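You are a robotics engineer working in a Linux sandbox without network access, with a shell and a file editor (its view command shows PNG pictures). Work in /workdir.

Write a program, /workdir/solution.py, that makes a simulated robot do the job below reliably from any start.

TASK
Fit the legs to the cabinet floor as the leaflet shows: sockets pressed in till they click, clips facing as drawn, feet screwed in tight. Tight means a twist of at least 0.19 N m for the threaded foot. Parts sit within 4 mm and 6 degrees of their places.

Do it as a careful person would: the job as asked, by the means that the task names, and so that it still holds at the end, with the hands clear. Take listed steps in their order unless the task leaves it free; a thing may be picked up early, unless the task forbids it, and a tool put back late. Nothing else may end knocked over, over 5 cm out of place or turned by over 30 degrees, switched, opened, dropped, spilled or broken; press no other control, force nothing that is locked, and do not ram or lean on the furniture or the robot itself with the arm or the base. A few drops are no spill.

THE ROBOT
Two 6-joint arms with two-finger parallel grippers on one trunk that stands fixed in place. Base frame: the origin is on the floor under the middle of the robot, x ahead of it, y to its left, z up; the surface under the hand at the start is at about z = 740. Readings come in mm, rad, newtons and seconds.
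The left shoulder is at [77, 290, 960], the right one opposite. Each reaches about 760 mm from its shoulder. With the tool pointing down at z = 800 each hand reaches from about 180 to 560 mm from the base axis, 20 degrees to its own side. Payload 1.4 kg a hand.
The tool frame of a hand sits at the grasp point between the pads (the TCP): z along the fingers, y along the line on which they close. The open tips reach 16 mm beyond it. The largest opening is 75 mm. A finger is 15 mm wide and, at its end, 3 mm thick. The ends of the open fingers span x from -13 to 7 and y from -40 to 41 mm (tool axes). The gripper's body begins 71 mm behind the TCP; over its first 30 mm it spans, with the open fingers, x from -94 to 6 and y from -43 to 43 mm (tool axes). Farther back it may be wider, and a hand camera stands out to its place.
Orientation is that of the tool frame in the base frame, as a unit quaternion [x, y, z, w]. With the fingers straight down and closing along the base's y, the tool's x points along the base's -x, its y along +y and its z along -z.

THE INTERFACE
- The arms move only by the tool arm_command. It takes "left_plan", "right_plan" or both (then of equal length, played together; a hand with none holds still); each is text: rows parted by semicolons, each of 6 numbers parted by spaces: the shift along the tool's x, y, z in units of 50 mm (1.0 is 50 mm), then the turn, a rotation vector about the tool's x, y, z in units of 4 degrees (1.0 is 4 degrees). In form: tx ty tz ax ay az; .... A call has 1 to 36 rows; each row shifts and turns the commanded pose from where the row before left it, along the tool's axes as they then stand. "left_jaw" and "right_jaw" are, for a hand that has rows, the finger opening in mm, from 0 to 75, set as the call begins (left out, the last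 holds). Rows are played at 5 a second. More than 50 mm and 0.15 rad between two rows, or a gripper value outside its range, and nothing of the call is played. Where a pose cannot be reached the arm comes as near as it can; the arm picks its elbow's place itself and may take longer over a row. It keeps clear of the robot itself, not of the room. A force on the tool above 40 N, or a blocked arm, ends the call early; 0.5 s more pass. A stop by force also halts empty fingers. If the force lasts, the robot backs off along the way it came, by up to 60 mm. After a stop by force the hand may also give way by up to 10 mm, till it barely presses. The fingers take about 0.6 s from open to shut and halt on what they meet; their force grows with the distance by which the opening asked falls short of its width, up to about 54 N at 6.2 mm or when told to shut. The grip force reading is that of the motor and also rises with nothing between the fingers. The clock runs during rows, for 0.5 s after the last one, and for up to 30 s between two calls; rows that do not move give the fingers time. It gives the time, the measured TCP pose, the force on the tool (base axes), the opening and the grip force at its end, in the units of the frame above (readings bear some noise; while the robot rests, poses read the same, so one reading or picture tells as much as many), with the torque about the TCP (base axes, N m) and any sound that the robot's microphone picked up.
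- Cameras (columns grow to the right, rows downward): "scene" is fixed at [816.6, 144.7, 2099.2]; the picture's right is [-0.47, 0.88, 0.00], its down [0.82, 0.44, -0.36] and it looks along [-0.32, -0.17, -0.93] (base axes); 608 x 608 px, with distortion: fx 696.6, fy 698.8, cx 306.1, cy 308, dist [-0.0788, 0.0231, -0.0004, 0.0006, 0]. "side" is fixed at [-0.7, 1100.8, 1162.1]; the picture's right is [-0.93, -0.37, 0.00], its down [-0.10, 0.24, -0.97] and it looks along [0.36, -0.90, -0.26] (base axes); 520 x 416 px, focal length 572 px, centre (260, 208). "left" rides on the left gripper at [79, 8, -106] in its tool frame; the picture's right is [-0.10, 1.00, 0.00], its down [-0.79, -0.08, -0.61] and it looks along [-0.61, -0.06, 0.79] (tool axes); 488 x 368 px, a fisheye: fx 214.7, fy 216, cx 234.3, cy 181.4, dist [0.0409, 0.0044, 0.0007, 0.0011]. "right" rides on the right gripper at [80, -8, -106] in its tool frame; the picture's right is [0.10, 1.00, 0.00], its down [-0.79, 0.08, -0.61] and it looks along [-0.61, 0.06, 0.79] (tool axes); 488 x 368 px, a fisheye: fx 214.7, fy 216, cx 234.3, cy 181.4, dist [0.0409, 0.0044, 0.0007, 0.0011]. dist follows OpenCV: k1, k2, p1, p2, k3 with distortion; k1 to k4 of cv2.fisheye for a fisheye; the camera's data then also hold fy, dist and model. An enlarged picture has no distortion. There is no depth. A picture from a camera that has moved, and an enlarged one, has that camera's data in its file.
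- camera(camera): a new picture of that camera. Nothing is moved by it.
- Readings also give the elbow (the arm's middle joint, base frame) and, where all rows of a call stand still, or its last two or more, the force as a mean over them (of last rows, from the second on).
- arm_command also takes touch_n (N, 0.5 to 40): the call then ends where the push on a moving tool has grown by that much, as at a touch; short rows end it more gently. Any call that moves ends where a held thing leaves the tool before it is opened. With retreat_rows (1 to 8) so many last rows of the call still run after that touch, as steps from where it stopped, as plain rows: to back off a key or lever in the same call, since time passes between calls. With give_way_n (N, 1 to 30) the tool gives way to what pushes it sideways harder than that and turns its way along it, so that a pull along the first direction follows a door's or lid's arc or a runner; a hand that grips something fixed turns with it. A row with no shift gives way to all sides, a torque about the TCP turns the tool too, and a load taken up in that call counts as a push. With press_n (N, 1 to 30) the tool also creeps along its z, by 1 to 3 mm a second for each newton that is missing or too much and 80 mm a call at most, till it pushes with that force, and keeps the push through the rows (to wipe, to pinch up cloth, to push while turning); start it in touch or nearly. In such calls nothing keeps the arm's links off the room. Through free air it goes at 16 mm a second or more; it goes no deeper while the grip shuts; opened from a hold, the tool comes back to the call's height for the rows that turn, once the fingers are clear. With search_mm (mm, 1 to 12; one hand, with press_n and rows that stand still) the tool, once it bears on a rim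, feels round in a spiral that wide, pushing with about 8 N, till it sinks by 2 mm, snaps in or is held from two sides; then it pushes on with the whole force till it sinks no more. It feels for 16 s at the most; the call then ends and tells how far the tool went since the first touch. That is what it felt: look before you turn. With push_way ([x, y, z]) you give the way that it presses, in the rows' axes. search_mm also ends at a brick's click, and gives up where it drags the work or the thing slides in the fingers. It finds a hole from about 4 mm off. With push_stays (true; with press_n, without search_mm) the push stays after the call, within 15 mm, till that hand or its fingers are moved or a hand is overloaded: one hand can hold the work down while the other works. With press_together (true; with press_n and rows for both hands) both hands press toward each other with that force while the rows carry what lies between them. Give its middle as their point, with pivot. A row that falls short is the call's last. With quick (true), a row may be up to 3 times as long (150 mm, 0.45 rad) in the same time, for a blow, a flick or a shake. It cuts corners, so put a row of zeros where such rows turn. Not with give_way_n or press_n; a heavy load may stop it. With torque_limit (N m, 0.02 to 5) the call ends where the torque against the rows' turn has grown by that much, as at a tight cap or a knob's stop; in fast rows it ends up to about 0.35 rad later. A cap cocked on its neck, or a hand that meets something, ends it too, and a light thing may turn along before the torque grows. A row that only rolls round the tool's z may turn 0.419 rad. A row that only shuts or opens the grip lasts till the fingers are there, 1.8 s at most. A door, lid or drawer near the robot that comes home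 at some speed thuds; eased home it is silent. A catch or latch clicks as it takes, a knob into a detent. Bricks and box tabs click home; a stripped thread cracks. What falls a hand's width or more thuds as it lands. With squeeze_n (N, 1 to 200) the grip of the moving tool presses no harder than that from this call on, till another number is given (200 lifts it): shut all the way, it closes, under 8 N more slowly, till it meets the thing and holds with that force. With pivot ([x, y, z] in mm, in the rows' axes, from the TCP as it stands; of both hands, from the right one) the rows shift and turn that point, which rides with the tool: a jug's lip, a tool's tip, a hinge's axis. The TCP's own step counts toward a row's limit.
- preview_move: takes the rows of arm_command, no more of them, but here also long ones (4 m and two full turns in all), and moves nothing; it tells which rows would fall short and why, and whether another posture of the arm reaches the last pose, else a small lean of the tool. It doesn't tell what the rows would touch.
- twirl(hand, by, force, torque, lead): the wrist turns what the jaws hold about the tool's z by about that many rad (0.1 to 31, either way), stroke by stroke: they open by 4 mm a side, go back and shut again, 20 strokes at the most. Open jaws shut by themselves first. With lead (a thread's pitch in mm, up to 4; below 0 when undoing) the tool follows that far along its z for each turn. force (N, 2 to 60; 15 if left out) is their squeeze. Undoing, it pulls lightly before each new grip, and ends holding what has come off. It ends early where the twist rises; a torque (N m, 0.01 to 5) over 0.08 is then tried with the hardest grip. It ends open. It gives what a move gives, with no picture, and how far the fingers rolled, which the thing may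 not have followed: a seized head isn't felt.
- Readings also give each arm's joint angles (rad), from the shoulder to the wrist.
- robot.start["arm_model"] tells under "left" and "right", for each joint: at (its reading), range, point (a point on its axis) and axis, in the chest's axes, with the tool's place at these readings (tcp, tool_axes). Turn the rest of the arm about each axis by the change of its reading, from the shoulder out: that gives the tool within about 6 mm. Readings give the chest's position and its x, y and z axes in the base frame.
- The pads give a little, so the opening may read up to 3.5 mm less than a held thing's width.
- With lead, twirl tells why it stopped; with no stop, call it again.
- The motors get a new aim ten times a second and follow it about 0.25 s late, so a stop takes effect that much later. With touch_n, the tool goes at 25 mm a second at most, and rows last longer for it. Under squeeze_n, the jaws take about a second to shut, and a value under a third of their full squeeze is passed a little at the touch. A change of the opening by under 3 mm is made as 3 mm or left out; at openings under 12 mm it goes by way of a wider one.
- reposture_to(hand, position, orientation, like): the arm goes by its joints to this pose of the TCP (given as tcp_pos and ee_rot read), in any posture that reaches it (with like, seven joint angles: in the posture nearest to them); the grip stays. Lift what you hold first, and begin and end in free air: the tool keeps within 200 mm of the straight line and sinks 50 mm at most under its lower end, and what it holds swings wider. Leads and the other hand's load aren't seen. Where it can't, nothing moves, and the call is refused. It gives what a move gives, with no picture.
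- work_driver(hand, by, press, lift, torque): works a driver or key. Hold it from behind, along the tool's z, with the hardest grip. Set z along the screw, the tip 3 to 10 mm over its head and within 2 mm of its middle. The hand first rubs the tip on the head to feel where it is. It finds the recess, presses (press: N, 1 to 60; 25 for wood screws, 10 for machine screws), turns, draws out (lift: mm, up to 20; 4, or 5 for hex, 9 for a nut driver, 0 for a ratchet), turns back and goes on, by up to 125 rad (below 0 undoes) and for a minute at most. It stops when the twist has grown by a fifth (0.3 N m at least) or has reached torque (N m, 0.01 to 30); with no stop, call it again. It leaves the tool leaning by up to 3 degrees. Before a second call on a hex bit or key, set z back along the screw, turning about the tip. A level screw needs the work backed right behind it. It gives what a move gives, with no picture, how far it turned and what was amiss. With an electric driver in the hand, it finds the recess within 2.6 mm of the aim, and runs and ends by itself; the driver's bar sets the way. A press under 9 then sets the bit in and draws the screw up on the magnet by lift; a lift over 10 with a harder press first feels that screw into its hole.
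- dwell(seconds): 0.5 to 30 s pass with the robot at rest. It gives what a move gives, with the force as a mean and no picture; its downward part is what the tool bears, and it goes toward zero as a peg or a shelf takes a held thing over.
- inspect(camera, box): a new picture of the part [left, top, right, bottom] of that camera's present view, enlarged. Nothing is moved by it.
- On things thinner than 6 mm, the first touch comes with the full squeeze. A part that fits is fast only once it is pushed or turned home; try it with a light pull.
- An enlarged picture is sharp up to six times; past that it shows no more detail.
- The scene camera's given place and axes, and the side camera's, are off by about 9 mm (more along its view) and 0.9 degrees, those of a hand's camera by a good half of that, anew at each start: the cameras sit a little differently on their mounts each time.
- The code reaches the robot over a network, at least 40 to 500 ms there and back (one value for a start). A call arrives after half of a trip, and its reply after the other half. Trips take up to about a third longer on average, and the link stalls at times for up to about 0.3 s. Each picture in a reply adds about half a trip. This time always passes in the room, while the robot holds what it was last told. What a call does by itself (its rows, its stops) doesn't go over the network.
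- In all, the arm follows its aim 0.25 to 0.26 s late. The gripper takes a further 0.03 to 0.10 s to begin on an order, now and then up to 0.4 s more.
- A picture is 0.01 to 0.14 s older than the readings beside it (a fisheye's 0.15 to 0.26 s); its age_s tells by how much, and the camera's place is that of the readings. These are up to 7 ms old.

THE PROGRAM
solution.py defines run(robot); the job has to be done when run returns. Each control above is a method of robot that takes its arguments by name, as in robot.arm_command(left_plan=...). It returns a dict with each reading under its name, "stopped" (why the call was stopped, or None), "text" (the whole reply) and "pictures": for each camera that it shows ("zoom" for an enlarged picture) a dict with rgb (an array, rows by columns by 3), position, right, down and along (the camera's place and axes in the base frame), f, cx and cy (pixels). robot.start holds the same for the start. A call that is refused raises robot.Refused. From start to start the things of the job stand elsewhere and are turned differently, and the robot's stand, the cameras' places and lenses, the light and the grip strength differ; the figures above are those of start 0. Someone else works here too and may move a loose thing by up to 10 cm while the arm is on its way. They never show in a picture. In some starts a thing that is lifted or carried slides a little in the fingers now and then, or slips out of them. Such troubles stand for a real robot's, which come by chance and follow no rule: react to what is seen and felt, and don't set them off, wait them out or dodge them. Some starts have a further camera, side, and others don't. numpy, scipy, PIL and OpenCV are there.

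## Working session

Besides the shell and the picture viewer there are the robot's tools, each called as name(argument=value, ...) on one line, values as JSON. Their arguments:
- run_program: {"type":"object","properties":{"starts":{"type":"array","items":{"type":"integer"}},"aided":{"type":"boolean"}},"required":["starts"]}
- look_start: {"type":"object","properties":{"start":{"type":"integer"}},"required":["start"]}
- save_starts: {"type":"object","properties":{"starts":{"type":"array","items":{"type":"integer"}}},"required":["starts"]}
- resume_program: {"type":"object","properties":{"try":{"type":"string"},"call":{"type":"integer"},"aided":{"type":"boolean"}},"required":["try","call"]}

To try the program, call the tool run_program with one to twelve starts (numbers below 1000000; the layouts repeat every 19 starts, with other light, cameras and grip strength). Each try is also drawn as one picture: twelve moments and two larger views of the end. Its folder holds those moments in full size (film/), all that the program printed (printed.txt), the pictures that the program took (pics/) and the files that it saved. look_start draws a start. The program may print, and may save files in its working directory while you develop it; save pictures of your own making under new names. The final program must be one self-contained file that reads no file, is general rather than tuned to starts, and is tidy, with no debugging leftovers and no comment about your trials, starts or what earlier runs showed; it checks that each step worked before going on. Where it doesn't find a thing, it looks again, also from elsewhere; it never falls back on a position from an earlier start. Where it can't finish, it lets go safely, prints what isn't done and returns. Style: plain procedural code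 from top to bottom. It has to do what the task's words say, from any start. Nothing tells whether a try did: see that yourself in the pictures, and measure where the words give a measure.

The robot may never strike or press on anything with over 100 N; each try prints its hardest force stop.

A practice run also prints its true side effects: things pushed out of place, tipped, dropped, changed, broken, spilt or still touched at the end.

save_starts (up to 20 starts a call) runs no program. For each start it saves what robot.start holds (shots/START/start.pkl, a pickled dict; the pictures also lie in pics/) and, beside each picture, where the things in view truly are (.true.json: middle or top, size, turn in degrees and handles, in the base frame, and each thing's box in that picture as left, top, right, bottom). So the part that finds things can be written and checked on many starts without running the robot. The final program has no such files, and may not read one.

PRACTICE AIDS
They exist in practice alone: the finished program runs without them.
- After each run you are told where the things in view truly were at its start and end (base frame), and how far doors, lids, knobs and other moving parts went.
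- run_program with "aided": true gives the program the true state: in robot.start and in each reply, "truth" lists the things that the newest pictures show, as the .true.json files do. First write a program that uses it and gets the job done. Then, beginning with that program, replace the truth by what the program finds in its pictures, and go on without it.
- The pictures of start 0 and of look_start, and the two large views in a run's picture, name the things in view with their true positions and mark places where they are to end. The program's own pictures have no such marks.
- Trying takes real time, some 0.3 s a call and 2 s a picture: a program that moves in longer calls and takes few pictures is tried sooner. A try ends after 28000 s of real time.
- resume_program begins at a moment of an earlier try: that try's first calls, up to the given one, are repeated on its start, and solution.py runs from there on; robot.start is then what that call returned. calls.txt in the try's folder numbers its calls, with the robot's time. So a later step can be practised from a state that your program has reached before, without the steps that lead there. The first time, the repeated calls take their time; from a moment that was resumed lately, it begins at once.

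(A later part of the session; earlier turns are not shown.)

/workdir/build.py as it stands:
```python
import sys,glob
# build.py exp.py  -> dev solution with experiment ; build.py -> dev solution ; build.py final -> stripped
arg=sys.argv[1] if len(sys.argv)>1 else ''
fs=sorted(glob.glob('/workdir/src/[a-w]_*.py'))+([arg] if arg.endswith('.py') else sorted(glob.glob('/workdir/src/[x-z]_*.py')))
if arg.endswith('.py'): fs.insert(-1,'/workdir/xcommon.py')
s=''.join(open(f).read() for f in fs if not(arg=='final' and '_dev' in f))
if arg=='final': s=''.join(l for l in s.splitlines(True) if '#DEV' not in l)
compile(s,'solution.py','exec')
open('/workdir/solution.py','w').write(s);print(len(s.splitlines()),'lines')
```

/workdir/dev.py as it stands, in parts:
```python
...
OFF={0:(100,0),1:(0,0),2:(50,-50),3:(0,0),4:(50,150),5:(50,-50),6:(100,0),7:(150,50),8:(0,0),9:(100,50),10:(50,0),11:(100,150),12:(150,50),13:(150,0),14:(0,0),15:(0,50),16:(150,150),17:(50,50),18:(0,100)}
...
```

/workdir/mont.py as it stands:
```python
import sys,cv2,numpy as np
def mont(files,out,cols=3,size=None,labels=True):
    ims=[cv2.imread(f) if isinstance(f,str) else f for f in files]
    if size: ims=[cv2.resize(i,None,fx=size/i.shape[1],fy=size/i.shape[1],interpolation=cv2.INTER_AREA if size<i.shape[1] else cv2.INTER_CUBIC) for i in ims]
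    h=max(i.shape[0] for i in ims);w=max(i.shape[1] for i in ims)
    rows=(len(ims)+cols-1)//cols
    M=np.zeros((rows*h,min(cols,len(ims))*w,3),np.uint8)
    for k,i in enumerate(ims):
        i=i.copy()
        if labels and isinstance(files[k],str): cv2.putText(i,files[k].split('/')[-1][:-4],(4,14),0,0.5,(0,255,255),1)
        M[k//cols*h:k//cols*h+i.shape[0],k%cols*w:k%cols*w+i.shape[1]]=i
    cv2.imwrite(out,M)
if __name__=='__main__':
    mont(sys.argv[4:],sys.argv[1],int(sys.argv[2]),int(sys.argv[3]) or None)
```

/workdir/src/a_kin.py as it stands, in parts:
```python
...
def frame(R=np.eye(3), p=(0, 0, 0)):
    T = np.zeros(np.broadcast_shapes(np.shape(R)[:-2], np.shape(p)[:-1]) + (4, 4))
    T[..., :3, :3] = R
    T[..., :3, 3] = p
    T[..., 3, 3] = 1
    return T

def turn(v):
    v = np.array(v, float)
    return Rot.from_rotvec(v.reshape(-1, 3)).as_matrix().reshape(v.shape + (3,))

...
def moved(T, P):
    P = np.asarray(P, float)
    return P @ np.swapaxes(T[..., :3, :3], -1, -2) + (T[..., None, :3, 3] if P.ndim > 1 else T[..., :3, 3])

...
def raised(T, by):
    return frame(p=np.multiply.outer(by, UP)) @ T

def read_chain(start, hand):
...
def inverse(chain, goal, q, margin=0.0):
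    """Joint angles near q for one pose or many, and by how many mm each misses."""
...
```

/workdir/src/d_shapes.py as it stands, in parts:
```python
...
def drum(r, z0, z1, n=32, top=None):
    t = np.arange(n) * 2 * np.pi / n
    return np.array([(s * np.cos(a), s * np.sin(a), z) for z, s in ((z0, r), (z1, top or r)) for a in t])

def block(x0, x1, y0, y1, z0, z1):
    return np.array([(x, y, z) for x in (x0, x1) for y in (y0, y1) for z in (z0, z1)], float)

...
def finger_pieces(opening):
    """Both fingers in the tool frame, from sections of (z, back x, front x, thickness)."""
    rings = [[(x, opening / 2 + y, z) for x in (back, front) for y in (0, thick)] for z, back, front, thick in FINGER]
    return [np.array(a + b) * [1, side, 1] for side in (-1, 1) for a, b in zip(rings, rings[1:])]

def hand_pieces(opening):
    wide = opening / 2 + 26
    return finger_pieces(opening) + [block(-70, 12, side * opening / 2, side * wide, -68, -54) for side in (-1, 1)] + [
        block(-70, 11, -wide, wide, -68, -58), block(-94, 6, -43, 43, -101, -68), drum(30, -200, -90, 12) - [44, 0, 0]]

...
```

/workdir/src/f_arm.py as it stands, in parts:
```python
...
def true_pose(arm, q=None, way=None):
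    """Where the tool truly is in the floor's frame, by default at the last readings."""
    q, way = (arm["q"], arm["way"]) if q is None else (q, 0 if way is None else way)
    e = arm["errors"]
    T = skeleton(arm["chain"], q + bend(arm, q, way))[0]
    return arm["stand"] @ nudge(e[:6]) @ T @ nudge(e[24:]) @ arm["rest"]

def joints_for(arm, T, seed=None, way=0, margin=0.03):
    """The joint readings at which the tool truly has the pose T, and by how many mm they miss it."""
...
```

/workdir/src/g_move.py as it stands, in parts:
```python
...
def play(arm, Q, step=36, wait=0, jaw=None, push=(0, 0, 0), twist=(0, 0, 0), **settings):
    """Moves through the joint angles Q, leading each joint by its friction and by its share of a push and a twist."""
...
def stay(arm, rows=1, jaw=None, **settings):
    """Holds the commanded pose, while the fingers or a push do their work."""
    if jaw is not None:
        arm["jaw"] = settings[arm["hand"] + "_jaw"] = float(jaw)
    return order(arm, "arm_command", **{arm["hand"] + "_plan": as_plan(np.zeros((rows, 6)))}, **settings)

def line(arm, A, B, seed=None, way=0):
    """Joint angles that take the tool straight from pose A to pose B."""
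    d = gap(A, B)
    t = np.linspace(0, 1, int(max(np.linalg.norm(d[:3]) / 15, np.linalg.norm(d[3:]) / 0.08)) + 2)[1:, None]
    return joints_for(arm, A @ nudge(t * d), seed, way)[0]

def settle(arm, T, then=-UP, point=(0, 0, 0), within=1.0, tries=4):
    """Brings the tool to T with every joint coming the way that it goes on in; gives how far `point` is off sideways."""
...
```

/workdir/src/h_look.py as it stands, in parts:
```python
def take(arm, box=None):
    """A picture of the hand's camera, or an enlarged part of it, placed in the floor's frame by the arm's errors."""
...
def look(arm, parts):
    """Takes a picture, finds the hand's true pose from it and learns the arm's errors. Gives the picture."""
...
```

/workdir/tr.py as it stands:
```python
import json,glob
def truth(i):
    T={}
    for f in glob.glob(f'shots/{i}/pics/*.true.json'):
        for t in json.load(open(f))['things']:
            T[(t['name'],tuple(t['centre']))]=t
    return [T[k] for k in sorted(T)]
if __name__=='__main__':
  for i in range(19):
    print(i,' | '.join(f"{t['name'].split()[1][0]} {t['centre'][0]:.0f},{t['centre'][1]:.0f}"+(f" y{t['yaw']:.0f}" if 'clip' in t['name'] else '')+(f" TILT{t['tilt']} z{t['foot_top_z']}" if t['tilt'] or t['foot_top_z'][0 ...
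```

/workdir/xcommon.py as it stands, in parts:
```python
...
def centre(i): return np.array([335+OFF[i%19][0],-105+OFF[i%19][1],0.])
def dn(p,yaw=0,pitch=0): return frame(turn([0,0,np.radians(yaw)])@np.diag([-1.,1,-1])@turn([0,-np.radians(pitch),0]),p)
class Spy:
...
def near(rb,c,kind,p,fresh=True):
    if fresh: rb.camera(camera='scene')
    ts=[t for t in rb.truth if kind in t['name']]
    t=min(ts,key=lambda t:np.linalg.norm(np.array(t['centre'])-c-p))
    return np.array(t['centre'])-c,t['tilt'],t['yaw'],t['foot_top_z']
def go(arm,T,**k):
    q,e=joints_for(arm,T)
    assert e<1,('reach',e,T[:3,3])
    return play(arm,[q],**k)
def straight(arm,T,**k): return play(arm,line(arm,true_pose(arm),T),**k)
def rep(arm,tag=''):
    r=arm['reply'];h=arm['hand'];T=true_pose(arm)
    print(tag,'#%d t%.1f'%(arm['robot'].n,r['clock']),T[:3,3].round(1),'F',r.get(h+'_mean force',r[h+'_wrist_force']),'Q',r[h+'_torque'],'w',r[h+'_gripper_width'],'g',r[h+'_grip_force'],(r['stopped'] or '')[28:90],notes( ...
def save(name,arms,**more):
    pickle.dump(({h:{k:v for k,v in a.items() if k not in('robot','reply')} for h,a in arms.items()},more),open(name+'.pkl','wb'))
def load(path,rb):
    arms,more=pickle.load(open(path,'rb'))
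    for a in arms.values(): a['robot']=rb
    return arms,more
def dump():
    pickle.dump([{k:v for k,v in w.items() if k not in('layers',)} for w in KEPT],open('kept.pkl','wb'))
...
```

resume_program(try="015_start6", call=256, aided=true)

```text
start 6: the program ran to its end; ended at 498 s after 60 calls; force stops 0; side effects: ul foot2 is still touched; picture: runs/018_start6/film.png
truly, at the start (base frame, mm): leg tube middle [517.0, 329.0, 804.0], turned -80.0 degrees; leg tube middle [478.0, -367.0, 804.0], turned -90.0 degrees; leg tube middle [463.0, 300.0, 804.0], turned -9.0 degrees; leg tube middle [544.0, -367.0, 804.0], turned -90.0 degrees; kickboard clip middle [302.0, 256.0, 759.0], turned -96.0 degrees; kickboard clip middle [302.0, -465.0, 759.0], turned -92.0 degrees; kickboard clip middle [399.0, 262.0, 759.0], turned -13.0 degrees; kickboard clip middle [385.0, -466.0, 759.0], turned -84.0 degrees; leg socket middle [315.0, 167.0, 772.0], turned -90.0 degrees; threaded foot middle [472.0, 240.0, 774.0], turned -90.0 degrees; leg socket middle [315.0, -377.0, 772.0], turned -90.0 degrees; threaded foot middle [472.0, -450.0, 774.0], turned -90.0 degrees; leg socket middle [400.0, 167.0, 772.0], turned -90.0 degrees; threaded foot middle [555.0, 240.0, 774.0], turned -90.0 degrees; leg socket middle [400.0, -377.0, 772.0], turned -90.0 degrees; threaded foot middle [555.0, -450.0, 774.0], turned -90.0 degrees
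truly, at the end (base frame, mm): leg tube middle [517.0, 329.0, 804.0], turned -80.0 degrees; leg tube middle [350.0, -264.0, 827.0], turned 44.0 degrees; leg tube middle [463.0, 300.0, 804.0], turned -9.0 degrees; leg tube middle [520.0, -264.0, 826.0], turned -86.0 degrees; kickboard clip middle [302.0, 256.0, 759.0], turned -96.0 degrees; kickboard clip middle [302.0, -464.0, 759.0], turned -92.0 degrees; kickboard clip middle [399.0, 263.0, 759.0], turned -13.0 degrees; kickboard clip middle [385.0, -466.0, 759.0], turned -84.0 degrees; leg socket middle [315.0, 167.0, 772.0], turned -90.0 degrees; threaded foot middle [472.0, 240.0, 774.0], turned -90.0 degrees; leg socket middle [350.0, -264.0, 779.0], turned -90.0 degrees; threaded foot middle [349.0, -264.0, 871.0], turned 124.0 degrees; leg socket middle [400.0, 167.0, 772.0], turned -90.0 degrees; threaded foot middle [555.0, 240.0, 774.0], turned -90.0 degrees; leg socket middle [520.0, -264.0, 779.0], turned -89.0 degrees; threaded foot middle [555.0, -450.0, 774.0], turned -90.0 degrees
12.  51.  35. -71. -46.  18.]
 turn #30 t459.5 [ -87.4 -152.5  886.3] F [-2.79, -2.29, 13.02] Q [-0.06, 0.07, 0.09] w 55.1 g 53.7  []
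     foot 179.0 [848.0, 895.0] tube (3, 97.0) sock [ -85. -159.  779.] -90.0 rel 82.0 lag [ -3.  54.  14. -69. -54.  30.]
 turn #32 t462.1 [ -86.7 -152.6  886.3] F [-3.29, -1.36, 15.55] Q [-0.09, 0.04, 0.12] w 55.1 g 53.8  []
     foot 171.0 [848.0, 895.0] tube (3, 89.0) sock [ -85. -159.  779.] -90.0 rel 82.0 lag [ -5.  62.  23. -74. -63.  29.]
 turn #34 t464.8 [ -87.7 -153.2  886.2] F [3.29, -0.76, 15.03] Q [-0.14, 0.12, 0.09] w 55.1 g 53.8  []
     foot 163.0 [847.0, 895.0] tube (3, 81.0) sock [ -85. -159.  779.] -90.0 rel 82.0 lag [ -3.  39.  35. -68. -53.  30.]
 turn #36 t467.5 [ -86.7 -152.6  886.4] F [-2.36, -1.7, 15.45] Q [-0.16, -0.04, 0.13] w 55.1 g 53.6  []
     foot 155.0 [847.0, 895.0] tube (3, 73.0) sock [ -85. -159.  779.] -90.0 rel 82.0 lag [ -7.  64.  24. -55. -49.  28.]
open #39 t471.0 [ -86.8 -152.2  888.1] F [-1.65, -0.24, 0.39] Q [-0.08, 0.02, 0.01] w 70.0 g 0.1  []
     foot 154.0 [849.0, 893.0] tube (0, 73.0) sock [ -85. -159.  779.] -90.0 rel 81.0 lag [ -4.  19. -14.   7.  -8.   2.]
side 7 #48 t482.7 [ -87.5 -151.4  886. ] F [2.3, -2.2, 15.2] Q [0.02, 0.08, 0.02] w 54.8 g 53.9  []
     foot 156.0 [847.0, 895.0] tube (3, 74.0) sock [ -85. -159.  779.] -90.0 rel 82.0 lag [ 16.  52.  33. -74. -51.  22.]
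 turn #50 t485.5 [ -88.3 -149.   886.4] F [-2.66, -2.77, 12.72] Q [-0.05, 0.1, 0.12] w 54.8 g 53.7  []
     foot 148.0 [847.0, 897.0] tube (4, 67.0) sock [ -85. -159.  779.] -90.0 rel 81.0 lag [ -0.  54.  14. -74. -58.  37.]
 turn #52 t488.1 [ -88.3 -149.1  886.4] F [-1.74, -2.11, 13.67] Q [-0.1, 0.1, 0.12] w 54.8 g 53.9  []
     foot 140.0 [846.0, 897.0] tube (5, 59.0) sock [ -85. -159.  779.] -90.0 rel 81.0 lag [ -6.  54.  14. -72. -71.  34.]
 turn #54 t490.9 [ -88.  -149.4  886.3] F [-1.14, -1.32, 15.12] Q [-0.09, 0.05, 0.12] w 54.8 g 53.5  []
     foot 133.0 [846.0, 897.0] tube (5, 53.0) sock [ -85. -159.  779.] -90.0 rel 80.0 lag [ -5.  52.  17. -71. -64.  37.]
 turn #56 t493.8 [ -88.3 -149.8  885.9] F [1.49, -0.74, 17.87] Q [-0.14, -0.06, 0.13] w 54.8 g 53.8  []
     foot 125.0 [847.0, 896.0] tube (4, 45.0) sock [ -85. -159.  779.] -90.0 rel 80.0 lag [ -2.  53.  43. -67. -53.  37.]
open #59 t497.6 [ -91.5 -150.3  885.8] F [2.64, 0.36, 2.24] Q [-0.09, 0.09, 0.05] w 69.6 g 0.0  []
     foot 124.0 [849.0, 894.0] tube (1, 44.0) sock [ -85. -159.  779.] -90.0 rel 80.0 lag [ -5.   5.   1.  -3. -11.   4.]
```

```bash
cd /workdir && head -16 runs/018_start6/printed.txt | cut -c1-200
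```

```text
side 3 #8 t430.4 [ -86.7 -154.9  886.3] F [1.0, -2.2, 15.9] Q [0.03, 0.06, 0.03] w 54.1 g 53.6  []
     foot -143.0 [848.0, 894.0] tube (1, 136.0) sock [ -85. -159.  779.] -90.0 rel 81.0 lag [ 11.  51.  36. -67. -34.  12.]
 turn #10 t433.1 [ -86.8 -154.1  886.7] F [-2.46, -1.94, 15.12] Q [-0.04, 0.05, 0.08] w 54.1 g 54.3  []
     foot -150.0 [848.0, 894.0] tube (2, 128.0) sock [ -85. -159.  779.] -90.0 rel 82.0 lag [ -5.  64.  21. -70. -43.  24.]
 turn #12 t435.9 [ -86.4 -154.   886.5] F [-1.38, -1.69, 16.02] Q [-0.09, 0.08, 0.14] w 54.1 g 54.3  []
     foot -158.0 [848.0, 894.0] tube (2, 121.0) sock [ -85. -159.  779.] -90.0 rel 81.0 lag [ -8.  62.  24. -71. -49.  27.]
 turn #14 t438.6 [ -87.5 -154.8  886.4] F [1.49, -1.01, 14.74] Q [-0.17, 0.09, 0.12] w 54.1 g 54.2  []
     foot -166.0 [848.0, 894.0] tube (2, 113.0) sock [ -85. -159.  779.] -90.0 rel 81.0 lag [ -7.  39.  35. -64. -43.  25.]
 turn #16 t441.2 [ -86.6 -155.   886.8] F [-3.55, -1.39, 15.3] Q [-0.09, -0.08, 0.11] w 54.1 g 53.9  []
     foot -174.0 [848.0, 894.0] tube (2, 105.0) sock [ -85. -159.  779.] -90.0 rel 81.0 lag [ -5.  65.  23. -53. -34.  25.]
open #19 t444.9 [ -86.5 -154.7  888.4] F [-0.84, -0.36, 1.11] Q [-0.02, 0.0, 0.05] w 70.0 g 0.0  []
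     foot -175.0 [849.0, 893.0] tube (0, 104.0) sock [ -85. -159.  779.] -90.0 rel 81.0 lag [ -6.  18. -13.   8. -12.   6.]
side 5 #28 t456.8 [ -87.  -154.1  886. ] F [2.3, -2.8, 15.4] Q [0.0, 0.12, 0.04] w 55.1 g 53.9  []
     foot -174.0 [848.0, 894.0] tube (1, 105.0) sock [ -85. -159.  779.] -90.0 rel 81.0 lag [ 12.  51.  35. -71. -46.  18.]
 turn #30 t459.5 [ -87.4 -152.5  886.3] F [-2.79, -2.29, 13.02] Q [-0.06, 0.07, 0.09] w 55.1 g 53.7  []
     foot 179.0 [848.0, 895.0] tube (3, 97.0) sock [ -85. -159.  779.] -90.0 rel 82.0 lag [ -3.  54.  14. -69. -54.  30.]
```

```bash
cd /workdir
cat > x6.py <<'E'
def run(robot):
    rb=Spy(robot);c=centre(6)
    arms,m=load('/workdir/runs/015_start6/s60.pkl',rb);a=arms['right'];parts=m['parts'];H=m['H'];hole=(-85,-160)
    def both():
        f=near(rb,c,'foot',[-85,-160,900]);t=near(rb,c,'tube',[-85,-160,830],False);s=near(rb,c,'socket',[-85,-160,780],False)
        print('     foot',f[2],f[3],'tube',t[1:4],'sock',s[0],s[1:3],'rel',(f[2]-t[2])%360,'lag',((a['aim']-a['q'])*1e3).round())
    try:
        stay(a,1,jaw=70)
        T=dn([*hole,888],35);straight(a,T,wait=2,step=44);stay(a,1,jaw=0);stay(a,1)
        k=dict(push=(0,0,-12));P=frame(p=[*hole,785]);ang=0
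        for al in(4,6,8,10,12):
          for i in range(2):
            ang+=7*i+2
            W=P@frame(turn([-np.radians(al),0,0]))@np.linalg.inv(P)@T@frame(turn([0,0,np.radians(ang)]))
            play(a,[joints_for(a,W)[0]],step=10,wait=2,**k);rep(a,'tilt %d'%al);both()
        W=T@frame(turn([0,0,np.radians(ang)]))
        play(a,[joints_for(a,W)[0]],wait=2);stay(a,3,jaw=70);rep(a,'open');both()
    finally: dump()
E
python3 build.py x6.py
```

```text
671 lines
```

resume_program(try="015_start6", call=256, aided=true)

```text
start 6: the program ran to its end; ended at 455 s after 27 calls; force stops 0; side effects: ul foot2 is still touched; picture: runs/019_start6/film.png
truly, at the start (base frame, mm): leg tube middle [517.0, 329.0, 804.0], turned -80.0 degrees; leg tube middle [478.0, -367.0, 804.0], turned -90.0 degrees; leg tube middle [463.0, 300.0, 804.0], turned -9.0 degrees; leg tube middle [544.0, -367.0, 804.0], turned -90.0 degrees; kickboard clip middle [302.0, 256.0, 759.0], turned -96.0 degrees; kickboard clip middle [302.0, -465.0, 759.0], turned -92.0 degrees; kickboard clip middle [399.0, 262.0, 759.0], turned -13.0 degrees; kickboard clip middle [385.0, -466.0, 759.0], turned -84.0 degrees; leg socket middle [315.0, 167.0, 772.0], turned -90.0 degrees; threaded foot middle [472.0, 240.0, 774.0], turned -90.0 degrees; leg socket middle [315.0, -377.0, 772.0], turned -90.0 degrees; threaded foot middle [472.0, -450.0, 774.0], turned -90.0 degrees; leg socket middle [400.0, 167.0, 772.0], turned -90.0 degrees; threaded foot middle [555.0, 240.0, 774.0], turned -90.0 degrees; leg socket middle [400.0, -377.0, 772.0], turned -90.0 degrees; threaded foot middle [555.0, -450.0, 774.0], turned -90.0 degrees
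truly, at the end (base frame, mm): leg tube middle [517.0, 329.0, 804.0], turned -80.0 degrees; leg tube middle [349.0, -259.0, 828.0], turned 92.0 degrees; leg tube middle [463.0, 300.0, 804.0], turned -9.0 degrees; leg tube middle [520.0, -264.0, 826.0], turned -86.0 degrees; kickboard clip middle [302.0, 256.0, 759.0], turned -96.0 degrees; kickboard clip middle [302.0, -465.0, 759.0], turned -92.0 degrees; kickboard clip middle [399.0, 263.0, 759.0], turned -13.0 degrees; kickboard clip middle [385.0, -466.0, 759.0], turned -84.0 degrees; leg socket middle [315.0, 167.0, 772.0], turned -90.0 degrees; threaded foot middle [472.0, 240.0, 774.0], turned -90.0 degrees; leg socket middle [350.0, -263.0, 781.0], turned -90.0 degrees; threaded foot middle [349.0, -256.0, 873.0], turned 162.0 degrees; leg socket middle [400.0, 167.0, 772.0], turned -90.0 degrees; threaded foot middle [555.0, 240.0, 774.0], turned -90.0 degrees; leg socket middle [520.0, -265.0, 779.0], turned -89.0 degrees; threaded foot middle [555.0, -450.0, 774.0], turned -90.0 degrees
9.   8. -38.  -5.  17.]
tilt 4 #7 t429.8 [ -86.  -149.6  887.9] F [-3.57, -0.7, 10.98] Q [0.19, 0.03, 0.14] w 55.1 g 54.1  []
     foot -153.0 [846.0, 897.0] tube (5, 127.0, [773.0, 881.0]) sock [ -85. -160.  779.] (0, -90.0) rel 80.0 lag [-15.  54.  14. -45.  -8.  22.]
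tilt 6 #9 t431.9 [ -86.1 -147.4  887.7] F [-3.37, -3.29, 12.08] Q [0.42, 0.03, 0.1] w 55.1 g 54.0  []
     foot -156.0 [846.0, 898.0] tube (6, 124.0, [773.0, 882.0]) sock [ -85. -159.  779.] (0, -90.0) rel 80.0 lag [  5.  59.   9. -44.   2.  26.]
tilt 6 #11 t434.7 [ -86.  -147.1  887.8] F [-2.88, -1.24, 12.19] Q [0.4, -0.01, 0.18] w 55.1 g 53.4  []
     foot -164.0 [846.0, 898.0] tube (7, 119.0, [773.0, 882.0]) sock [ -85. -159.  780.] (0, -90.0) rel 77.0 lag [-11.  56.  12. -46.   1.  35.]
tilt 8 #13 t437.0 [ -86.  -144.   887.8] F [-3.59, -3.46, 12.02] Q [0.5, 0.0, 0.11] w 55.1 g 53.3  []
     foot -167.0 [846.0, 898.0] tube (8, 116.0, [773.0, 883.0]) sock [ -85. -159.  780.] (1, -90.0) rel 77.0 lag [  6.  57.  13. -50.   8.  33.]
tilt 8 #15 t440.0 [ -85.9 -143.1  887.6] F [3.35, -0.12, 17.65] Q [0.55, 0.08, 0.23] w 55.1 g 54.1  []
     foot -174.0 [846.0, 898.0] tube (9, 111.0, [773.0, 883.0]) sock [ -85. -159.  780.] (2, -90.0) rel 75.0 lag [-12.  55.  42. -69.   6.  46.]
tilt 10 #17 t442.2 [ -85.9 -140.7  888. ] F [-3.32, -3.7, 13.03] Q [0.6, 0.05, 0.19] w 55.1 g 54.0  []
     foot -177.0 [846.0, 899.0] tube (10, 109.0, [773.0, 883.0]) sock [ -85. -159.  780.] (3, -90.0) rel 74.0 lag [  9.  63.  10. -47.  16.  45.]
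tilt 10 #19 t445.1 [ -85.9 -139.6  887.8] F [3.39, 0.0, 17.49] Q [0.58, 0.01, 0.29] w 55.1 g 54.2  []
     foot 175.0 [845.0, 899.0] tube (10, 104.0, [773.0, 883.0]) sock [ -85. -158.  781.] (3, -90.0) rel 71.0 lag [-10.  56.  44. -47.  13.  52.]
tilt 12 #21 t447.4 [ -85.8 -136.5  888.1] F [-3.31, -3.61, 12.51] Q [0.54, -0.03, 0.21] w 55.1 g 53.9  []
     foot 172.0 [844.0, 900.0] tube (12, 100.0, [773.0, 884.0]) sock [ -85. -158.  781.] (5, -90.0) rel 72.0 lag [  8.  63.  14. -47.  21.  42.]
tilt 12 #23 t450.2 [ -86.5 -136.   887.9] F [3.02, 0.03, 12.93] Q [0.44, -0.01, 0.29] w 55.1 g 53.9  []
     foot 164.0 [844.0, 901.0] tube (12, 94.0, [774.0, 883.0]) sock [ -85. -158.  781.] (5, -90.0) rel 70.0 lag [ -8.  32.  33. -56.  18.  50.]
open #26 t454.1 [ -86.2 -156.4  889.9] F [4.38, 1.24, 0.84] Q [-0.01, 0.06, -0.01] w 70.0 g 0.1  []
     foot 162.0 [848.0, 897.0] tube (4, 92.0, [775.0, 882.0]) sock [ -85. -158.  781.] (4, -90.0) rel 70.0 lag [-12.  -7.   1.  -3.  -4. -13.]
```

```bash
cd /workdir
cat > an15.py <<'E'
from dev import *
from scipy.spatial import ConvexHull,cKDTree
import sys
s=pickle.load(open('shots/0/start.pkl','rb'));CH={h:read_chain(s,h) for h in('left','right')}
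def skin(V,step=7):
    hull=ConvexHull(V);P=[]
    for a,b,c in V[hull.simplices]:
        n=int(max(np.linalg.norm(b-a),np.linalg.norm(c-a),np.linalg.norm(c-b))/step)+1
        P+= [a+(b-a)*i/n+(c-a)*j/n for i in range(n+1) for j in range(n+1-i)]
    P=np.array(P);return P[np.unique(np.round(P/step*1.5),axis=0,return_index=True)[1]]
def pieces(w): return hand_pieces(w)+[block(75,98,-20,20,-128,-104),block(0,85,-14,14,-122,-112),drum(36,-205,-130,10)-[44,0,0]]
PH=np.vstack([skin(V) for V in pieces(34)]);PS=np.vstack([skin(V) for V in pieces(56)]);print(len(PH))
TS=cKDTree(np.vstack([skin(V,4) for V in pieces(56)]))
FH=np.vstack([skin(V,2) for V in finger_pieces(32)])
def dn(p,yaw=0,pitch=0): return frame(turn([0,0,np.radians(yaw)])@np.diag([-1.,1,-1])@turn([0,-np.radians(pitch),0]),p)
def cyl(P,c,r,z0,z1):
    a=np.hypot(P[:,0]-c[0],P[:,1]-c[1])-r;b=np.maximum(z0-P[:,2],P[:,2]-z1)
    return (np.hypot(np.maximum(a,0),np.maximum(b,0))+np.minimum(np.maximum(a,b),0)).min()
def ik(h,T):
    ch=CH[h];az=np.arctan2(T[...,1,3]-ch['point'][0,1],T[...,0,3]-60)*ch['axis'][0,2]
    seed=np.zeros(T.shape[:-2]+(6,))+[0,.6,1.3,.6,1.57,0];seed[...,0]=az
    q,e=inverse(ch,T,seed,0.06);return q,(e<1)&(q[...,2]>0.35)
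TOP={(85,160):814,(-85,160):828,(-85,-160):814,(85,-160):800}
for off in sorted(set(OFF.values())):
  c=np.array([335+off[0],-105+off[1]])
  for hole in TOP:
    p=c+hole;S,H=('left','right') if hole[1]>0 else('right','left')
    azH=np.degrees(np.arctan2(p[1]-CH[H]['point'][0,1],p[0]-60));azS=np.degrees(np.arctan2(p[1]-CH[S]['point'][0,1],p[0]-60))
    cand=[(azH+d,th,z) for d in range(-50,51,10) for th in(60,66,72,78) for z in range(TOP[hole]+12,852,5)]
    T=np.array([dn([*p,z],a,th)@frame(p=[0,0,-7]) for a,th,z in cand]);q,ok=ik(H,T);Hs=[]
    for k in np.flatnonzero(ok):
        P=moved(T[k],PH);F=moved(T[k],FH)
        over=(abs(P[:,0]-c[0])<140)&(abs(P[:,1]-c[1])<218)
        m=min(cyl(F,p,28,879,892),cyl(F,p,21,770,TOP[hole]),(P[:,2]-np.where(over,770,752)).min()-3,min(cyl(P,c+o,34,770,892) for o in TOP if o!=hole)-5,
              np.maximum(P[:,0]-160,P[:,2]-850).min()-5)
        if m>3:Hs.append((m,cand[k],T[k]))
    cs=[(azS+d,th) for d in range(-90,91,10) for th in range(-20,51,10)]
    T=np.array([[dn([*p,890],a+e,th) for e in(-18,18)] for a,th in cs]);q,ok=ik(S,T);Ss=np.flatnonzero(ok.all(1))
    best=(-99,)
    Hs.sort(key=lambda h:-h[0]);seen=set()
    for m,ch_,TH in Hs:
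        if ch_[:2] in seen:continue
        seen.add(ch_[:2]);P=moved(TH,PH[::2])
        for k in Ss:
            d=min(TS.query(moved(np.linalg.inv(t),P),distance_upper_bound=40)[0].min() for t in T[k]);sc=min(2.5*m,d)
            if sc>best[0]:best=(sc,round(m),round(min(d,40)),'H',np.round(np.array(ch_)-[azH,0,0]),'S',np.round(np.array(cs[k])-[azS,0]))
    print(off,hole,len(Hs),len(Ss),*best[1:],flush=True)
E
timeout 560 python3 an15.py
```

```text
5528
(0, 0) (85, 160) 0 110
(0, 0) (-85, 160) 0 142
(0, 0) (-85, -160) 0 138
(0, 0) (85, -160) 0 133
(0, 50) (85, 160) 0 116
(0, 50) (-85, 160) 0 140
(0, 50) (-85, -160) 0 140
(0, 50) (85, -160) 0 131
(0, 100) (85, 160) 0 129
(0, 100) (-85, 160) 0 140
(0, 100) (-85, -160) 0 140
(0, 100) (85, -160) 0 131
(50, -50) (85, 160) 0 52
(50, -50) (-85, 160) 0 131
(50, -50) (-85, -160) 3 140 4 8 H [ 20.  72. 826.] S [-50.  10.]
(50, -50) (85, -160) 0 116
(50, 0) (85, 160) 0 81
(50, 0) (-85, 160) 0 133
(50, 0) (-85, -160) 3 140 4 8 H [ 10.  72. 826.] S [-70.  10.]
(50, 0) (85, -160) 0 116
(50, 50) (85, 160) 0 102
(50, 50) (-85, 160) 0 142
(50, 50) (-85, -160) 4 140 3 9 H [ 10.  78. 831.] S [-80.   0.]
(50, 50) (85, -160) 0 114
(50, 150) (85, 160) 0 114
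(50, 150) (-85, 160) 0 140
(50, 150) (-85, -160) 3 142 4 9 H [ 10.  72. 826.] S [-90.  10.]
(50, 150) (85, -160) 0 106
(100, 0) (85, 160) 0 46
(100, 0) (-85, 160) 0 131
(100, 0) (-85, -160) 10 140 4 10 H [ 10.  72. 826.] S [-60.  10.]
(100, 0) (85, -160) 0 89
(100, 50) (85, 160) 0 63
(100, 50) (-85, 160) 0 133
(100, 50) (-85, -160) 10 142 4 9 H [ 20.  72. 826.] S [-60.  10.]
(100, 50) (85, -160) 0 85
(100, 150) (85, 160) 0 83
(100, 150) (-85, 160) 0 142
(100, 150) (-85, -160) 12 133 4 9 H [  0.  72. 826.] S [-90.  10.]
(100, 150) (85, -160) 0 67
(150, 0) (85, 160) 0 23
(150, 0) (-85, 160) 0 114
(150, 0) (-85, -160) 10 133 4 8 H [ 40.  72. 826.] S [-30.  10.]
(150, 0) (85, -160) 0 50
(150, 50) (85, 160) 0 31
(150, 50) (-85, 160) 0 129
(150, 50) (-85, -160) 11 133 4 10 H [  0.  72. 826.] S [-70.  10.]
(150, 50) (85, -160) 0 48
(150, 150) (85, 160) 0 48
(150, 150) (-85, 160) 0 133
(150, 150) (-85, -160) 12 129 4 10 H [  0.  72. 826.] S [-80.  10.]
(150, 150) (85, -160) 0 32
```

```bash
cd /workdir && sed -n '1,/^TOP=/p' an15.py > an16.py && cat >> an16.py <<'E'
c=np.array([435,-105])
for hole in TOP:
    p=c+hole;S,H=('left','right') if hole[1]>0 else('right','left')
    azH=np.degrees(np.arctan2(p[1]-CH[H]['point'][0,1],p[0]-60))
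    for th in(60,66,72,78):
      for z in(825,835,845):
        T=dn([*p,z],azH,th)@frame(p=[0,0,-7]);q,ok=ik(H,T)
        P=moved(T,PH);F=moved(T,FH);over=(abs(P[:,0]-c[0])<140)&(abs(P[:,1]-c[1])<218)
        if hole[0]>0 and hole[1]>0:print(hole,th,z,ok,q,np.round([cyl(F,p,28,879,892),cyl(F,p,21,770,TOP[hole]),(P[:,2]-np.where(over,770,752)).min(),min(cyl(P,c+o,34,770,892) for o in TOP if o!=hole)]))
E
python3 an16.py
```

```text
5528
(85, 160) 60 825 True [ 0.66  0.75  1.79 -0.44  1.57  0.  ] [-3.  2. 26. 38.]
(85, 160) 60 835 True [ 0.66  0.72  1.78 -0.41  1.57  0.  ] [-6. 12. 36. 38.]
(85, 160) 60 845 True [ 0.66  0.7   1.77 -0.38  1.57  0.  ] [-6. 22. 46. 38.]
(85, 160) 66 825 True [ 0.66  0.76  1.88 -0.65  1.57  0.  ] [ 0.  2. 11. 35.]
(85, 160) 66 835 True [ 0.66  0.73  1.87 -0.62  1.57  0.  ] [-3. 12. 21. 35.]
(85, 160) 66 845 True [ 0.66  0.71  1.87 -0.59  1.57  0.  ] [-6. 22. 31. 35.]
(85, 160) 72 825 True [ 0.66  0.79  1.95 -0.85  1.57  0.  ] [ 5.  3. -4. 34.]
(85, 160) 72 835 True [ 0.66  0.76  1.95 -0.83  1.57  0.  ] [-0. 13.  6. 34.]
(85, 160) 72 845 True [ 0.66  0.73  1.95 -0.8   1.57  0.  ] [-5. 23. 16. 34.]
(85, 160) 78 825 True [ 0.66  0.85  1.99 -1.06  1.57  0.  ] [ 11.   3. -18.  33.]
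(85, 160) 78 835 True [ 0.66  0.81  2.   -1.03  1.57  0.  ] [ 4. 13. -8. 33.]
(85, 160) 78 845 True [ 0.66  0.78  2.   -1.    1.57  0.  ] [-2. 23.  2. 33.]
```

```bash
cd /workdir
cat > x6.py <<'E'
def run(robot):
    rb=Spy(robot);c=centre(6)
    arms,m=load('/workdir/runs/015_start6/s60.pkl',rb);a=arms['right'];parts=m['parts'];H=m['H'];hole=(-85,-160)
    def both():
        f=near(rb,c,'foot',[-85,-160,900]);t=near(rb,c,'tube',[-85,-160,830],False);s=near(rb,c,'socket',[-85,-160,780],False)
        print('     tube',t[1:3],'sock',s[3],s[1:3],'rel',(f[2]-t[2])%360,'lag',((a['aim']-a['q'])*1e3).round() if a['aim'] is not None else '')
    try:
      P=frame(p=[*hole,785])
      for al in(0,2,4,5,6,7,8):
        stay(a,1,jaw=70)
        T=dn([*hole,888],20);straight(a,T,wait=2,step=44);stay(a,1,jaw=0);stay(a,1)
        k=dict(push=(0,0,-38))
        W=P@frame(turn([-np.radians(al),0,0]))@np.linalg.inv(P)@T
        play(a,[joints_for(a,W)[0]],step=10,wait=1,**k);rep(a,'tilt %d'%al)
        play(a,line(a,W,W@frame(turn([0,0,np.radians(30)]))),step=30,wait=2,**k);rep(a,' turn');both()
        play(a,[joints_for(a,T@frame(turn([0,0,np.radians(30)])))[0]],wait=1,push=(0,0,-20))
        play(a,[a['q']],wait=1)
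      stay(a,3,jaw=70);both()
    finally: dump()
E
python3 build.py x6.py
```

```text
672 lines
```

resume_program(try="015_start6", call=256, aided=true)

```text
start 6: the program ran to its end; ended at 520 s after 65 calls; force stops 0; side effects: none; picture: runs/020_start6/film.png
truly, at the start (base frame, mm): leg tube middle [517.0, 329.0, 804.0], turned -80.0 degrees; leg tube middle [478.0, -367.0, 804.0], turned -90.0 degrees; leg tube middle [463.0, 300.0, 804.0], turned -9.0 degrees; leg tube middle [544.0, -367.0, 804.0], turned -90.0 degrees; kickboard clip middle [302.0, 256.0, 759.0], turned -96.0 degrees; kickboard clip middle [302.0, -465.0, 759.0], turned -92.0 degrees; kickboard clip middle [399.0, 262.0, 759.0], turned -13.0 degrees; kickboard clip middle [385.0, -466.0, 759.0], turned -84.0 degrees; leg socket middle [315.0, 167.0, 772.0], turned -90.0 degrees; threaded foot middle [472.0, 240.0, 774.0], turned -90.0 degrees; leg socket middle [315.0, -377.0, 772.0], turned -90.0 degrees; threaded foot middle [472.0, -450.0, 774.0], turned -90.0 degrees; leg socket middle [400.0, 167.0, 772.0], turned -90.0 degrees; threaded foot middle [555.0, 240.0, 774.0], turned -90.0 degrees; leg socket middle [400.0, -377.0, 772.0], turned -90.0 degrees; threaded foot middle [555.0, -450.0, 774.0], turned -90.0 degrees
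truly, at the end (base frame, mm): leg tube middle [517.0, 329.0, 804.0], turned -80.0 degrees; leg tube middle [350.0, -265.0, 826.0], turned -53.0 degrees; leg tube middle [463.0, 300.0, 804.0], turned -9.0 degrees; leg tube middle [520.0, -264.0, 826.0], turned -86.0 degrees; kickboard clip middle [302.0, 256.0, 759.0], turned -96.0 degrees; kickboard clip middle [302.0, -465.0, 759.0], turned -92.0 degrees; kickboard clip middle [399.0, 263.0, 759.0], turned -13.0 degrees; kickboard clip middle [385.0, -466.0, 759.0], turned -84.0 degrees; leg socket middle [315.0, 167.0, 772.0], turned -90.0 degrees; threaded foot middle [472.0, 240.0, 774.0], turned -90.0 degrees; leg socket middle [350.0, -264.0, 779.0], turned -90.0 degrees; threaded foot middle [350.0, -265.0, 871.0], turned 9.0 degrees; leg socket middle [400.0, 167.0, 772.0], turned -90.0 degrees; threaded foot middle [555.0, 240.0, 774.0], turned -90.0 degrees; leg socket middle [520.0, -265.0, 779.0], turned -89.0 degrees; threaded foot middle [555.0, -450.0, 774.0], turned -90.0 degrees
tilt 0 #5 t427.2 [ -88.1 -157.2  880.2] F [-2.6, 0.1, 31.8] Q [0.15, -0.1, -0.07] w 54.8 g 53.8  []
 turn #6 t429.9 [ -89.1 -158.6  879.8] F [1.91, 1.05, 31.7] Q [0.17, 0.03, 0.14] w 54.8 g 54.7  []
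     tube (1, 111.0) sock [759.0, 800.0] (0, -90.0) rel 77.0 lag [ -13.  103.   75. -129.   59.   22.]
tilt 2 #14 t440.9 [ -87.8 -155.6  880.7] F [-2.2, -1.7, 33.4] Q [0.2, -0.14, 0.08] w 54.5 g 53.6  []
 turn #15 t443.5 [ -89.4 -156.8  880.9] F [2.57, 0.76, 31.44] Q [0.2, 0.15, 0.14] w 54.5 g 54.1  []
     tube (2, 82.0) sock [759.0, 800.0] (0, -90.0) rel 76.0 lag [ -12.  104.   78. -137.   35.   31.]
tilt 4 #23 t454.8 [ -87.9 -152.2  880.6] F [-1.6, -3.2, 32.4] Q [0.31, -0.15, 0.05] w 54.8 g 53.7  []
 turn #24 t457.4 [ -89.6 -152.9  880.5] F [1.79, 0.18, 31.46] Q [0.27, 0.15, 0.19] w 54.8 g 54.6  []
     tube (4, 55.0) sock [759.0, 800.0] (0, -90.0) rel 74.0 lag [ -11.  104.   77. -139.   22.   42.]
tilt 5 #32 t469.1 [ -90.  -150.8  879.4] F [-2.2, -2.7, 32.5] Q [0.32, -0.13, 0.06] w 54.8 g 54.2  []
 turn #33 t471.7 [ -91.  -150.8  880. ] F [1.26, 0.74, 30.97] Q [0.28, 0.03, 0.26] w 54.8 g 54.4  []
     tube (5, 28.0) sock [759.0, 800.0] (0, -90.0) rel 71.0 lag [ -11.  107.   71. -139.   19.   51.]
tilt 6 #41 t483.3 [ -88.7 -149.4  881.3] F [-2.7, -3.1, 33.4] Q [0.27, -0.18, 0.06] w 54.1 g 53.9  []
 turn #42 t485.9 [ -90.2 -149.5  881.1] F [0.64, 0.48, 32.08] Q [0.33, 0.01, 0.22] w 54.1 g 53.8  []
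     tube (5, 1.0) sock [759.0, 800.0] (0, -90.0) rel 68.0 lag [ -11.  107.   77. -147.    7.   54.]
tilt 7 #50 t497.9 [ -89.  -147.   880.3] F [-2.1, -3.4, 32.7] Q [0.4, -0.05, 0.07] w 54.8 g 54.4  []
 turn #51 t500.6 [ -90.5 -147.2  880. ] F [0.15, -0.27, 31.71] Q [0.38, -0.07, 0.33] w 54.8 g 54.0  []
     tube (7, -22.0) sock [759.0, 800.0] (1, -90.0) rel 62.0 lag [ -10.  106.   74. -146.    7.   68.]
tilt 8 #59 t512.4 [ -87.2 -147.   880.5] F [-2.8, -3.9, 31.8] Q [0.36, -0.04, 0.08] w 54.8 g 54.4  []
 turn #60 t515.0 [ -89.8 -147.   880.3] F [0.97, -0.16, 31.8] Q [0.3, 0.05, 0.3] w 54.8 g 54.3  []
     tube (7, -51.0) sock [759.0, 800.0] (1, -90.0) rel 62.0 lag [  -9.  106.   76. -152.  -10.   70.]
     tube (0, -53.0) sock [759.0, 800.0] (0, -90.0) rel 62.0 lag [ -6. -12.   1.  -1.  -8.  -6.]
```

```bash
cd /workdir
cat > x7.py <<'E'
def run(robot):
    rb=Spy(robot);c=centre(6)
    arms,m=load('/workdir/runs/012_start6/done-85.pkl',rb);a=arms['right'];parts=m['parts']
    try:
      for src,hole,off,pitch in(((-50,-361),(85,-160),25,25),((-133,-360),(-85,-160),0,0)):
        p,_,yaw,_=near(rb,c,'clip',[*src,759]);print('clip',p,yaw)
        face=np.radians(yaw-90);C=frame(turn([0,0,face]),[*(p[:2]-11*np.array([np.cos(face),np.sin(face)])),752])
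        G=C@dn([0,0,18],180+off,pitch)
        straight(a,raised(true_pose(a),925-true_pose(a)[2,3]))
        go(a,raised(G,140));go(a,raised(G,45),wait=3,jaw=56);look(a,parts);take(a,(134,61,334,261))
        settle(a,raised(G,22),within=1.5)
        straight(a,G,step=8,wait=3);rep(a,'down')
        stay(a,1,jaw=0,squeeze_n=25);stay(a,2);rep(a,'shut');T0=true_pose(a)
        a['held']={'kind':'clip'};a['grip']=np.linalg.inv(T0)@C
        straight(a,raised(G,30),step=10);straight(a,raised(G,150),step=30);rep(a,'up')
        H=frame(turn([0,0,np.pi]),[*hole,879])@np.linalg.inv(a['grip'])
        go(a,raised(H,22),wait=3);look(a,parts);take(a,(124,81,344,301))
        est=lambda:moved(true_pose(a)@a['grip'],[11*0.8,0,7])
        def both():print('   est',est(),'clip',near(rb,c,'clip',est()),'tube',near(rb,c,'tube',[*hole,830],False)[:3])
        settle(a,raised(H,6),point=a['grip'][:3,3]);look(a,parts);take(a,(124,81,344,301));both();rep(a,'hover');save('hover%d'%hole[0],arms,parts=parts)
        for d in(5,12,30,52):
            straight(a,raised(H,-d),step=6,wait=2);rep(a,'down %d'%d);both()
        take(a,(124,81,344,301))
        stay(a,3,jaw=52);rep(a,'open');both();a['held']=None
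        straight(a,raised(H,25),step=20,wait=2);both();look(a,parts);take(a,(124,41,344,261));save('done%d'%hole[0],arms,parts=parts)
    finally: dump()
E
python3 build.py x7.py
```

```text
679 lines
```

resume_program(try="012_start6", call=167, aided=true)

```text
start 6: the program ran to its end; ended at 329 s after 70 calls; force stops 0; side effects: none; picture: runs/021_start6/film.png
truly, at the start (base frame, mm): leg tube middle [517.0, 329.0, 804.0], turned -80.0 degrees; leg tube middle [478.0, -367.0, 804.0], turned -90.0 degrees; leg tube middle [463.0, 300.0, 804.0], turned -9.0 degrees; leg tube middle [544.0, -367.0, 804.0], turned -90.0 degrees; kickboard clip middle [302.0, 256.0, 759.0], turned -96.0 degrees; kickboard clip middle [302.0, -465.0, 759.0], turned -92.0 degrees; kickboard clip middle [399.0, 262.0, 759.0], turned -13.0 degrees; kickboard clip middle [385.0, -466.0, 759.0], turned -84.0 degrees; leg socket middle [315.0, 167.0, 772.0], turned -90.0 degrees; threaded foot middle [472.0, 240.0, 774.0], turned -90.0 degrees; leg socket middle [315.0, -377.0, 772.0], turned -90.0 degrees; threaded foot middle [472.0, -450.0, 774.0], turned -90.0 degrees; leg socket middle [400.0, 167.0, 772.0], turned -90.0 degrees; threaded foot middle [555.0, 240.0, 774.0], turned -90.0 degrees; leg socket middle [400.0, -377.0, 772.0], turned -90.0 degrees; threaded foot middle [555.0, -450.0, 774.0], turned -90.0 degrees
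truly, at the end (base frame, mm): leg tube middle [517.0, 329.0, 804.0], turned -80.0 degrees; leg tube middle [350.0, -264.0, 826.0], turned -87.0 degrees; leg tube middle [463.0, 300.0, 804.0], turned -9.0 degrees; leg tube middle [520.0, -264.0, 826.0], turned -86.0 degrees; kickboard clip middle [302.0, 256.0, 759.0], turned -96.0 degrees; kickboard clip middle [335.0, -264.0, 808.0], turned -91.0 degrees; kickboard clip middle [399.0, 263.0, 759.0], turned -13.0 degrees; kickboard clip middle [505.0, -265.0, 808.0], turned -88.0 degrees; leg socket middle [315.0, 167.0, 772.0], turned -90.0 degrees; threaded foot middle [472.0, 240.0, 774.0], turned -90.0 degrees; leg socket middle [350.0, -265.0, 779.0], turned -89.0 degrees; threaded foot middle [472.0, -450.0, 774.0], turned -90.0 degrees; leg socket middle [400.0, 167.0, 772.0], turned -90.0 degrees; threaded foot middle [555.0, 240.0, 774.0], turned -90.0 degrees; leg socket middle [520.0, -265.0, 779.0], turned -89.0 degrees; threaded foot middle [555.0, -450.0, 774.0], turned -90.0 degrees
p (array([  70., -160.,  808.]), 11, -88.0, [797.0, 820.0]) tube (array([  85., -159.,  826.]), 0, -86.0)
  look 231/275 (1.3 0.5 -0.2 | 0.2 -0.2 -0.0) (0.3 0.1 0.4 | 0.0 0.0 -0.0)
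clip [-133. -360.  759.] -92.0
  look 154/182 (-0.5 0.3 0.9 | -0.3 -0.2 0.1) (-0.6 0.6 0.5 | -0.1 -0.0 0.1)
  settle 0.6 [-1. -1. -3. -4.  0.  2.]
down #44 t298.1 [-121.4 -360.2  770.4] F [0.72, 0.56, 2.29] Q [-0.02, 0.03, -0.07] w 56.4 g 0.0  []
shut #46 t301.4 [-122.5 -359.3  768.4] F [-0.73, 1.66, 2.58] Q [-0.09, 0.06, -0.02] w 40.9 g 20.6  []
up #48 t306.1 [-119.1 -360.5  919.7] F [0.8, 0.7, -2.2] Q [-0.07, -0.05, -0.03] w 40.9 g 20.6  []
  look 465/518 (0.5 -0.1 0.0 | 0.0 -0.2 -0.1) (0.3 -0.2 -0.1 | 0.0 -0.1 -0.1)
  settle 0.7 [ 1. -4. -2. -6.  1. -1.]
  look 451/502 (0.1 -0.4 0.1 | 0.0 -0.0 0.1) (-0.1 -0.3 -0.0 | 0.0 0.0 0.1)
   est [ -93.23 -159.95  890.45] clip (array([ -96., -159.,  892.]), 0, -90.0, [884.0, 899.0]) tube (array([ -85., -159.,  826.]), 0, -87.0)
hover #55 t312.3 [ -85.  -158.9  899.9] F [0.11, 0.53, 1.84] Q [0.06, 0.05, 0.06] w 40.9 g 20.8  []
down 5 #56 t315.3 [ -85.8 -159.1  891.5] F [0.36, -0.05, 2.11] Q [0.06, 0.06, -0.03] w 40.9 g 21.3  []
   est [ -94.03 -160.19  882.13] clip (array([ -97., -160.,  883.]), 0, -89.0, [876.0, 890.0]) tube (array([ -85., -159.,  826.]), 0, -87.0)
down 12 #58 t317.3 [ -85.6 -159.   885.1] F [-0.01, -0.73, 2.13] Q [0.03, 0.04, 0.09] w 40.9 g 21.2  []
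   est [ -93.9  -160.07  875.71] clip (array([ -97., -160.,  877.]), 0, -89.0, [870.0, 884.0]) tube (array([ -85., -159.,  826.]), 0, -87.0)
down 30 #60 t319.7 [ -85.2 -159.2  866.8] F [-0.45, 0.58, 1.66] Q [0.02, 0.06, 0.04] w 40.9 g 20.8  []
   est [ -93.4  -160.3   857.39] clip (array([ -96., -160.,  859.]), 0, -89.0, [852.0, 866.0]) tube (array([ -85., -159.,  826.]), 0, -87.0)
down 52 #62 t322.3 [ -85.5 -158.9  844.4] F [-0.04, -0.53, 1.87] Q [-0.08, 0.03, 0.03] w 40.9 g 20.5  []
   est [ -93.73 -160.03  835.01] clip (array([ -96., -159.,  836.]), 0, -89.0, [829.0, 843.0]) tube (array([ -84., -159.,  827.]), 0, -87.0)
open #65 t324.8 [ -85.6 -158.8  844.2] F [0.14, -0.49, 2.07] Q [-0.07, 0.06, 0.04] w 51.8 g 0.1  []
   est [ -93.84 -159.92  834.75] clip (array([-100., -159.,  808.]), 8, -91.0, [797.0, 819.0]) tube (array([ -85., -159.,  826.]), 0, -87.0)
   est [ -94.33 -159.63  912.49] clip (array([-100., -159.,  808.]), 8, -91.0, [797.0, 819.0]) tube (array([ -85., -159.,  826.]), 0, -87.0)
  look 464/515 (-0.3 -0.2 0.2 | 0.0 -0.3 0.0) (-0.4 -0.1 0.0 | 0.0 -0.1 0.0)
```

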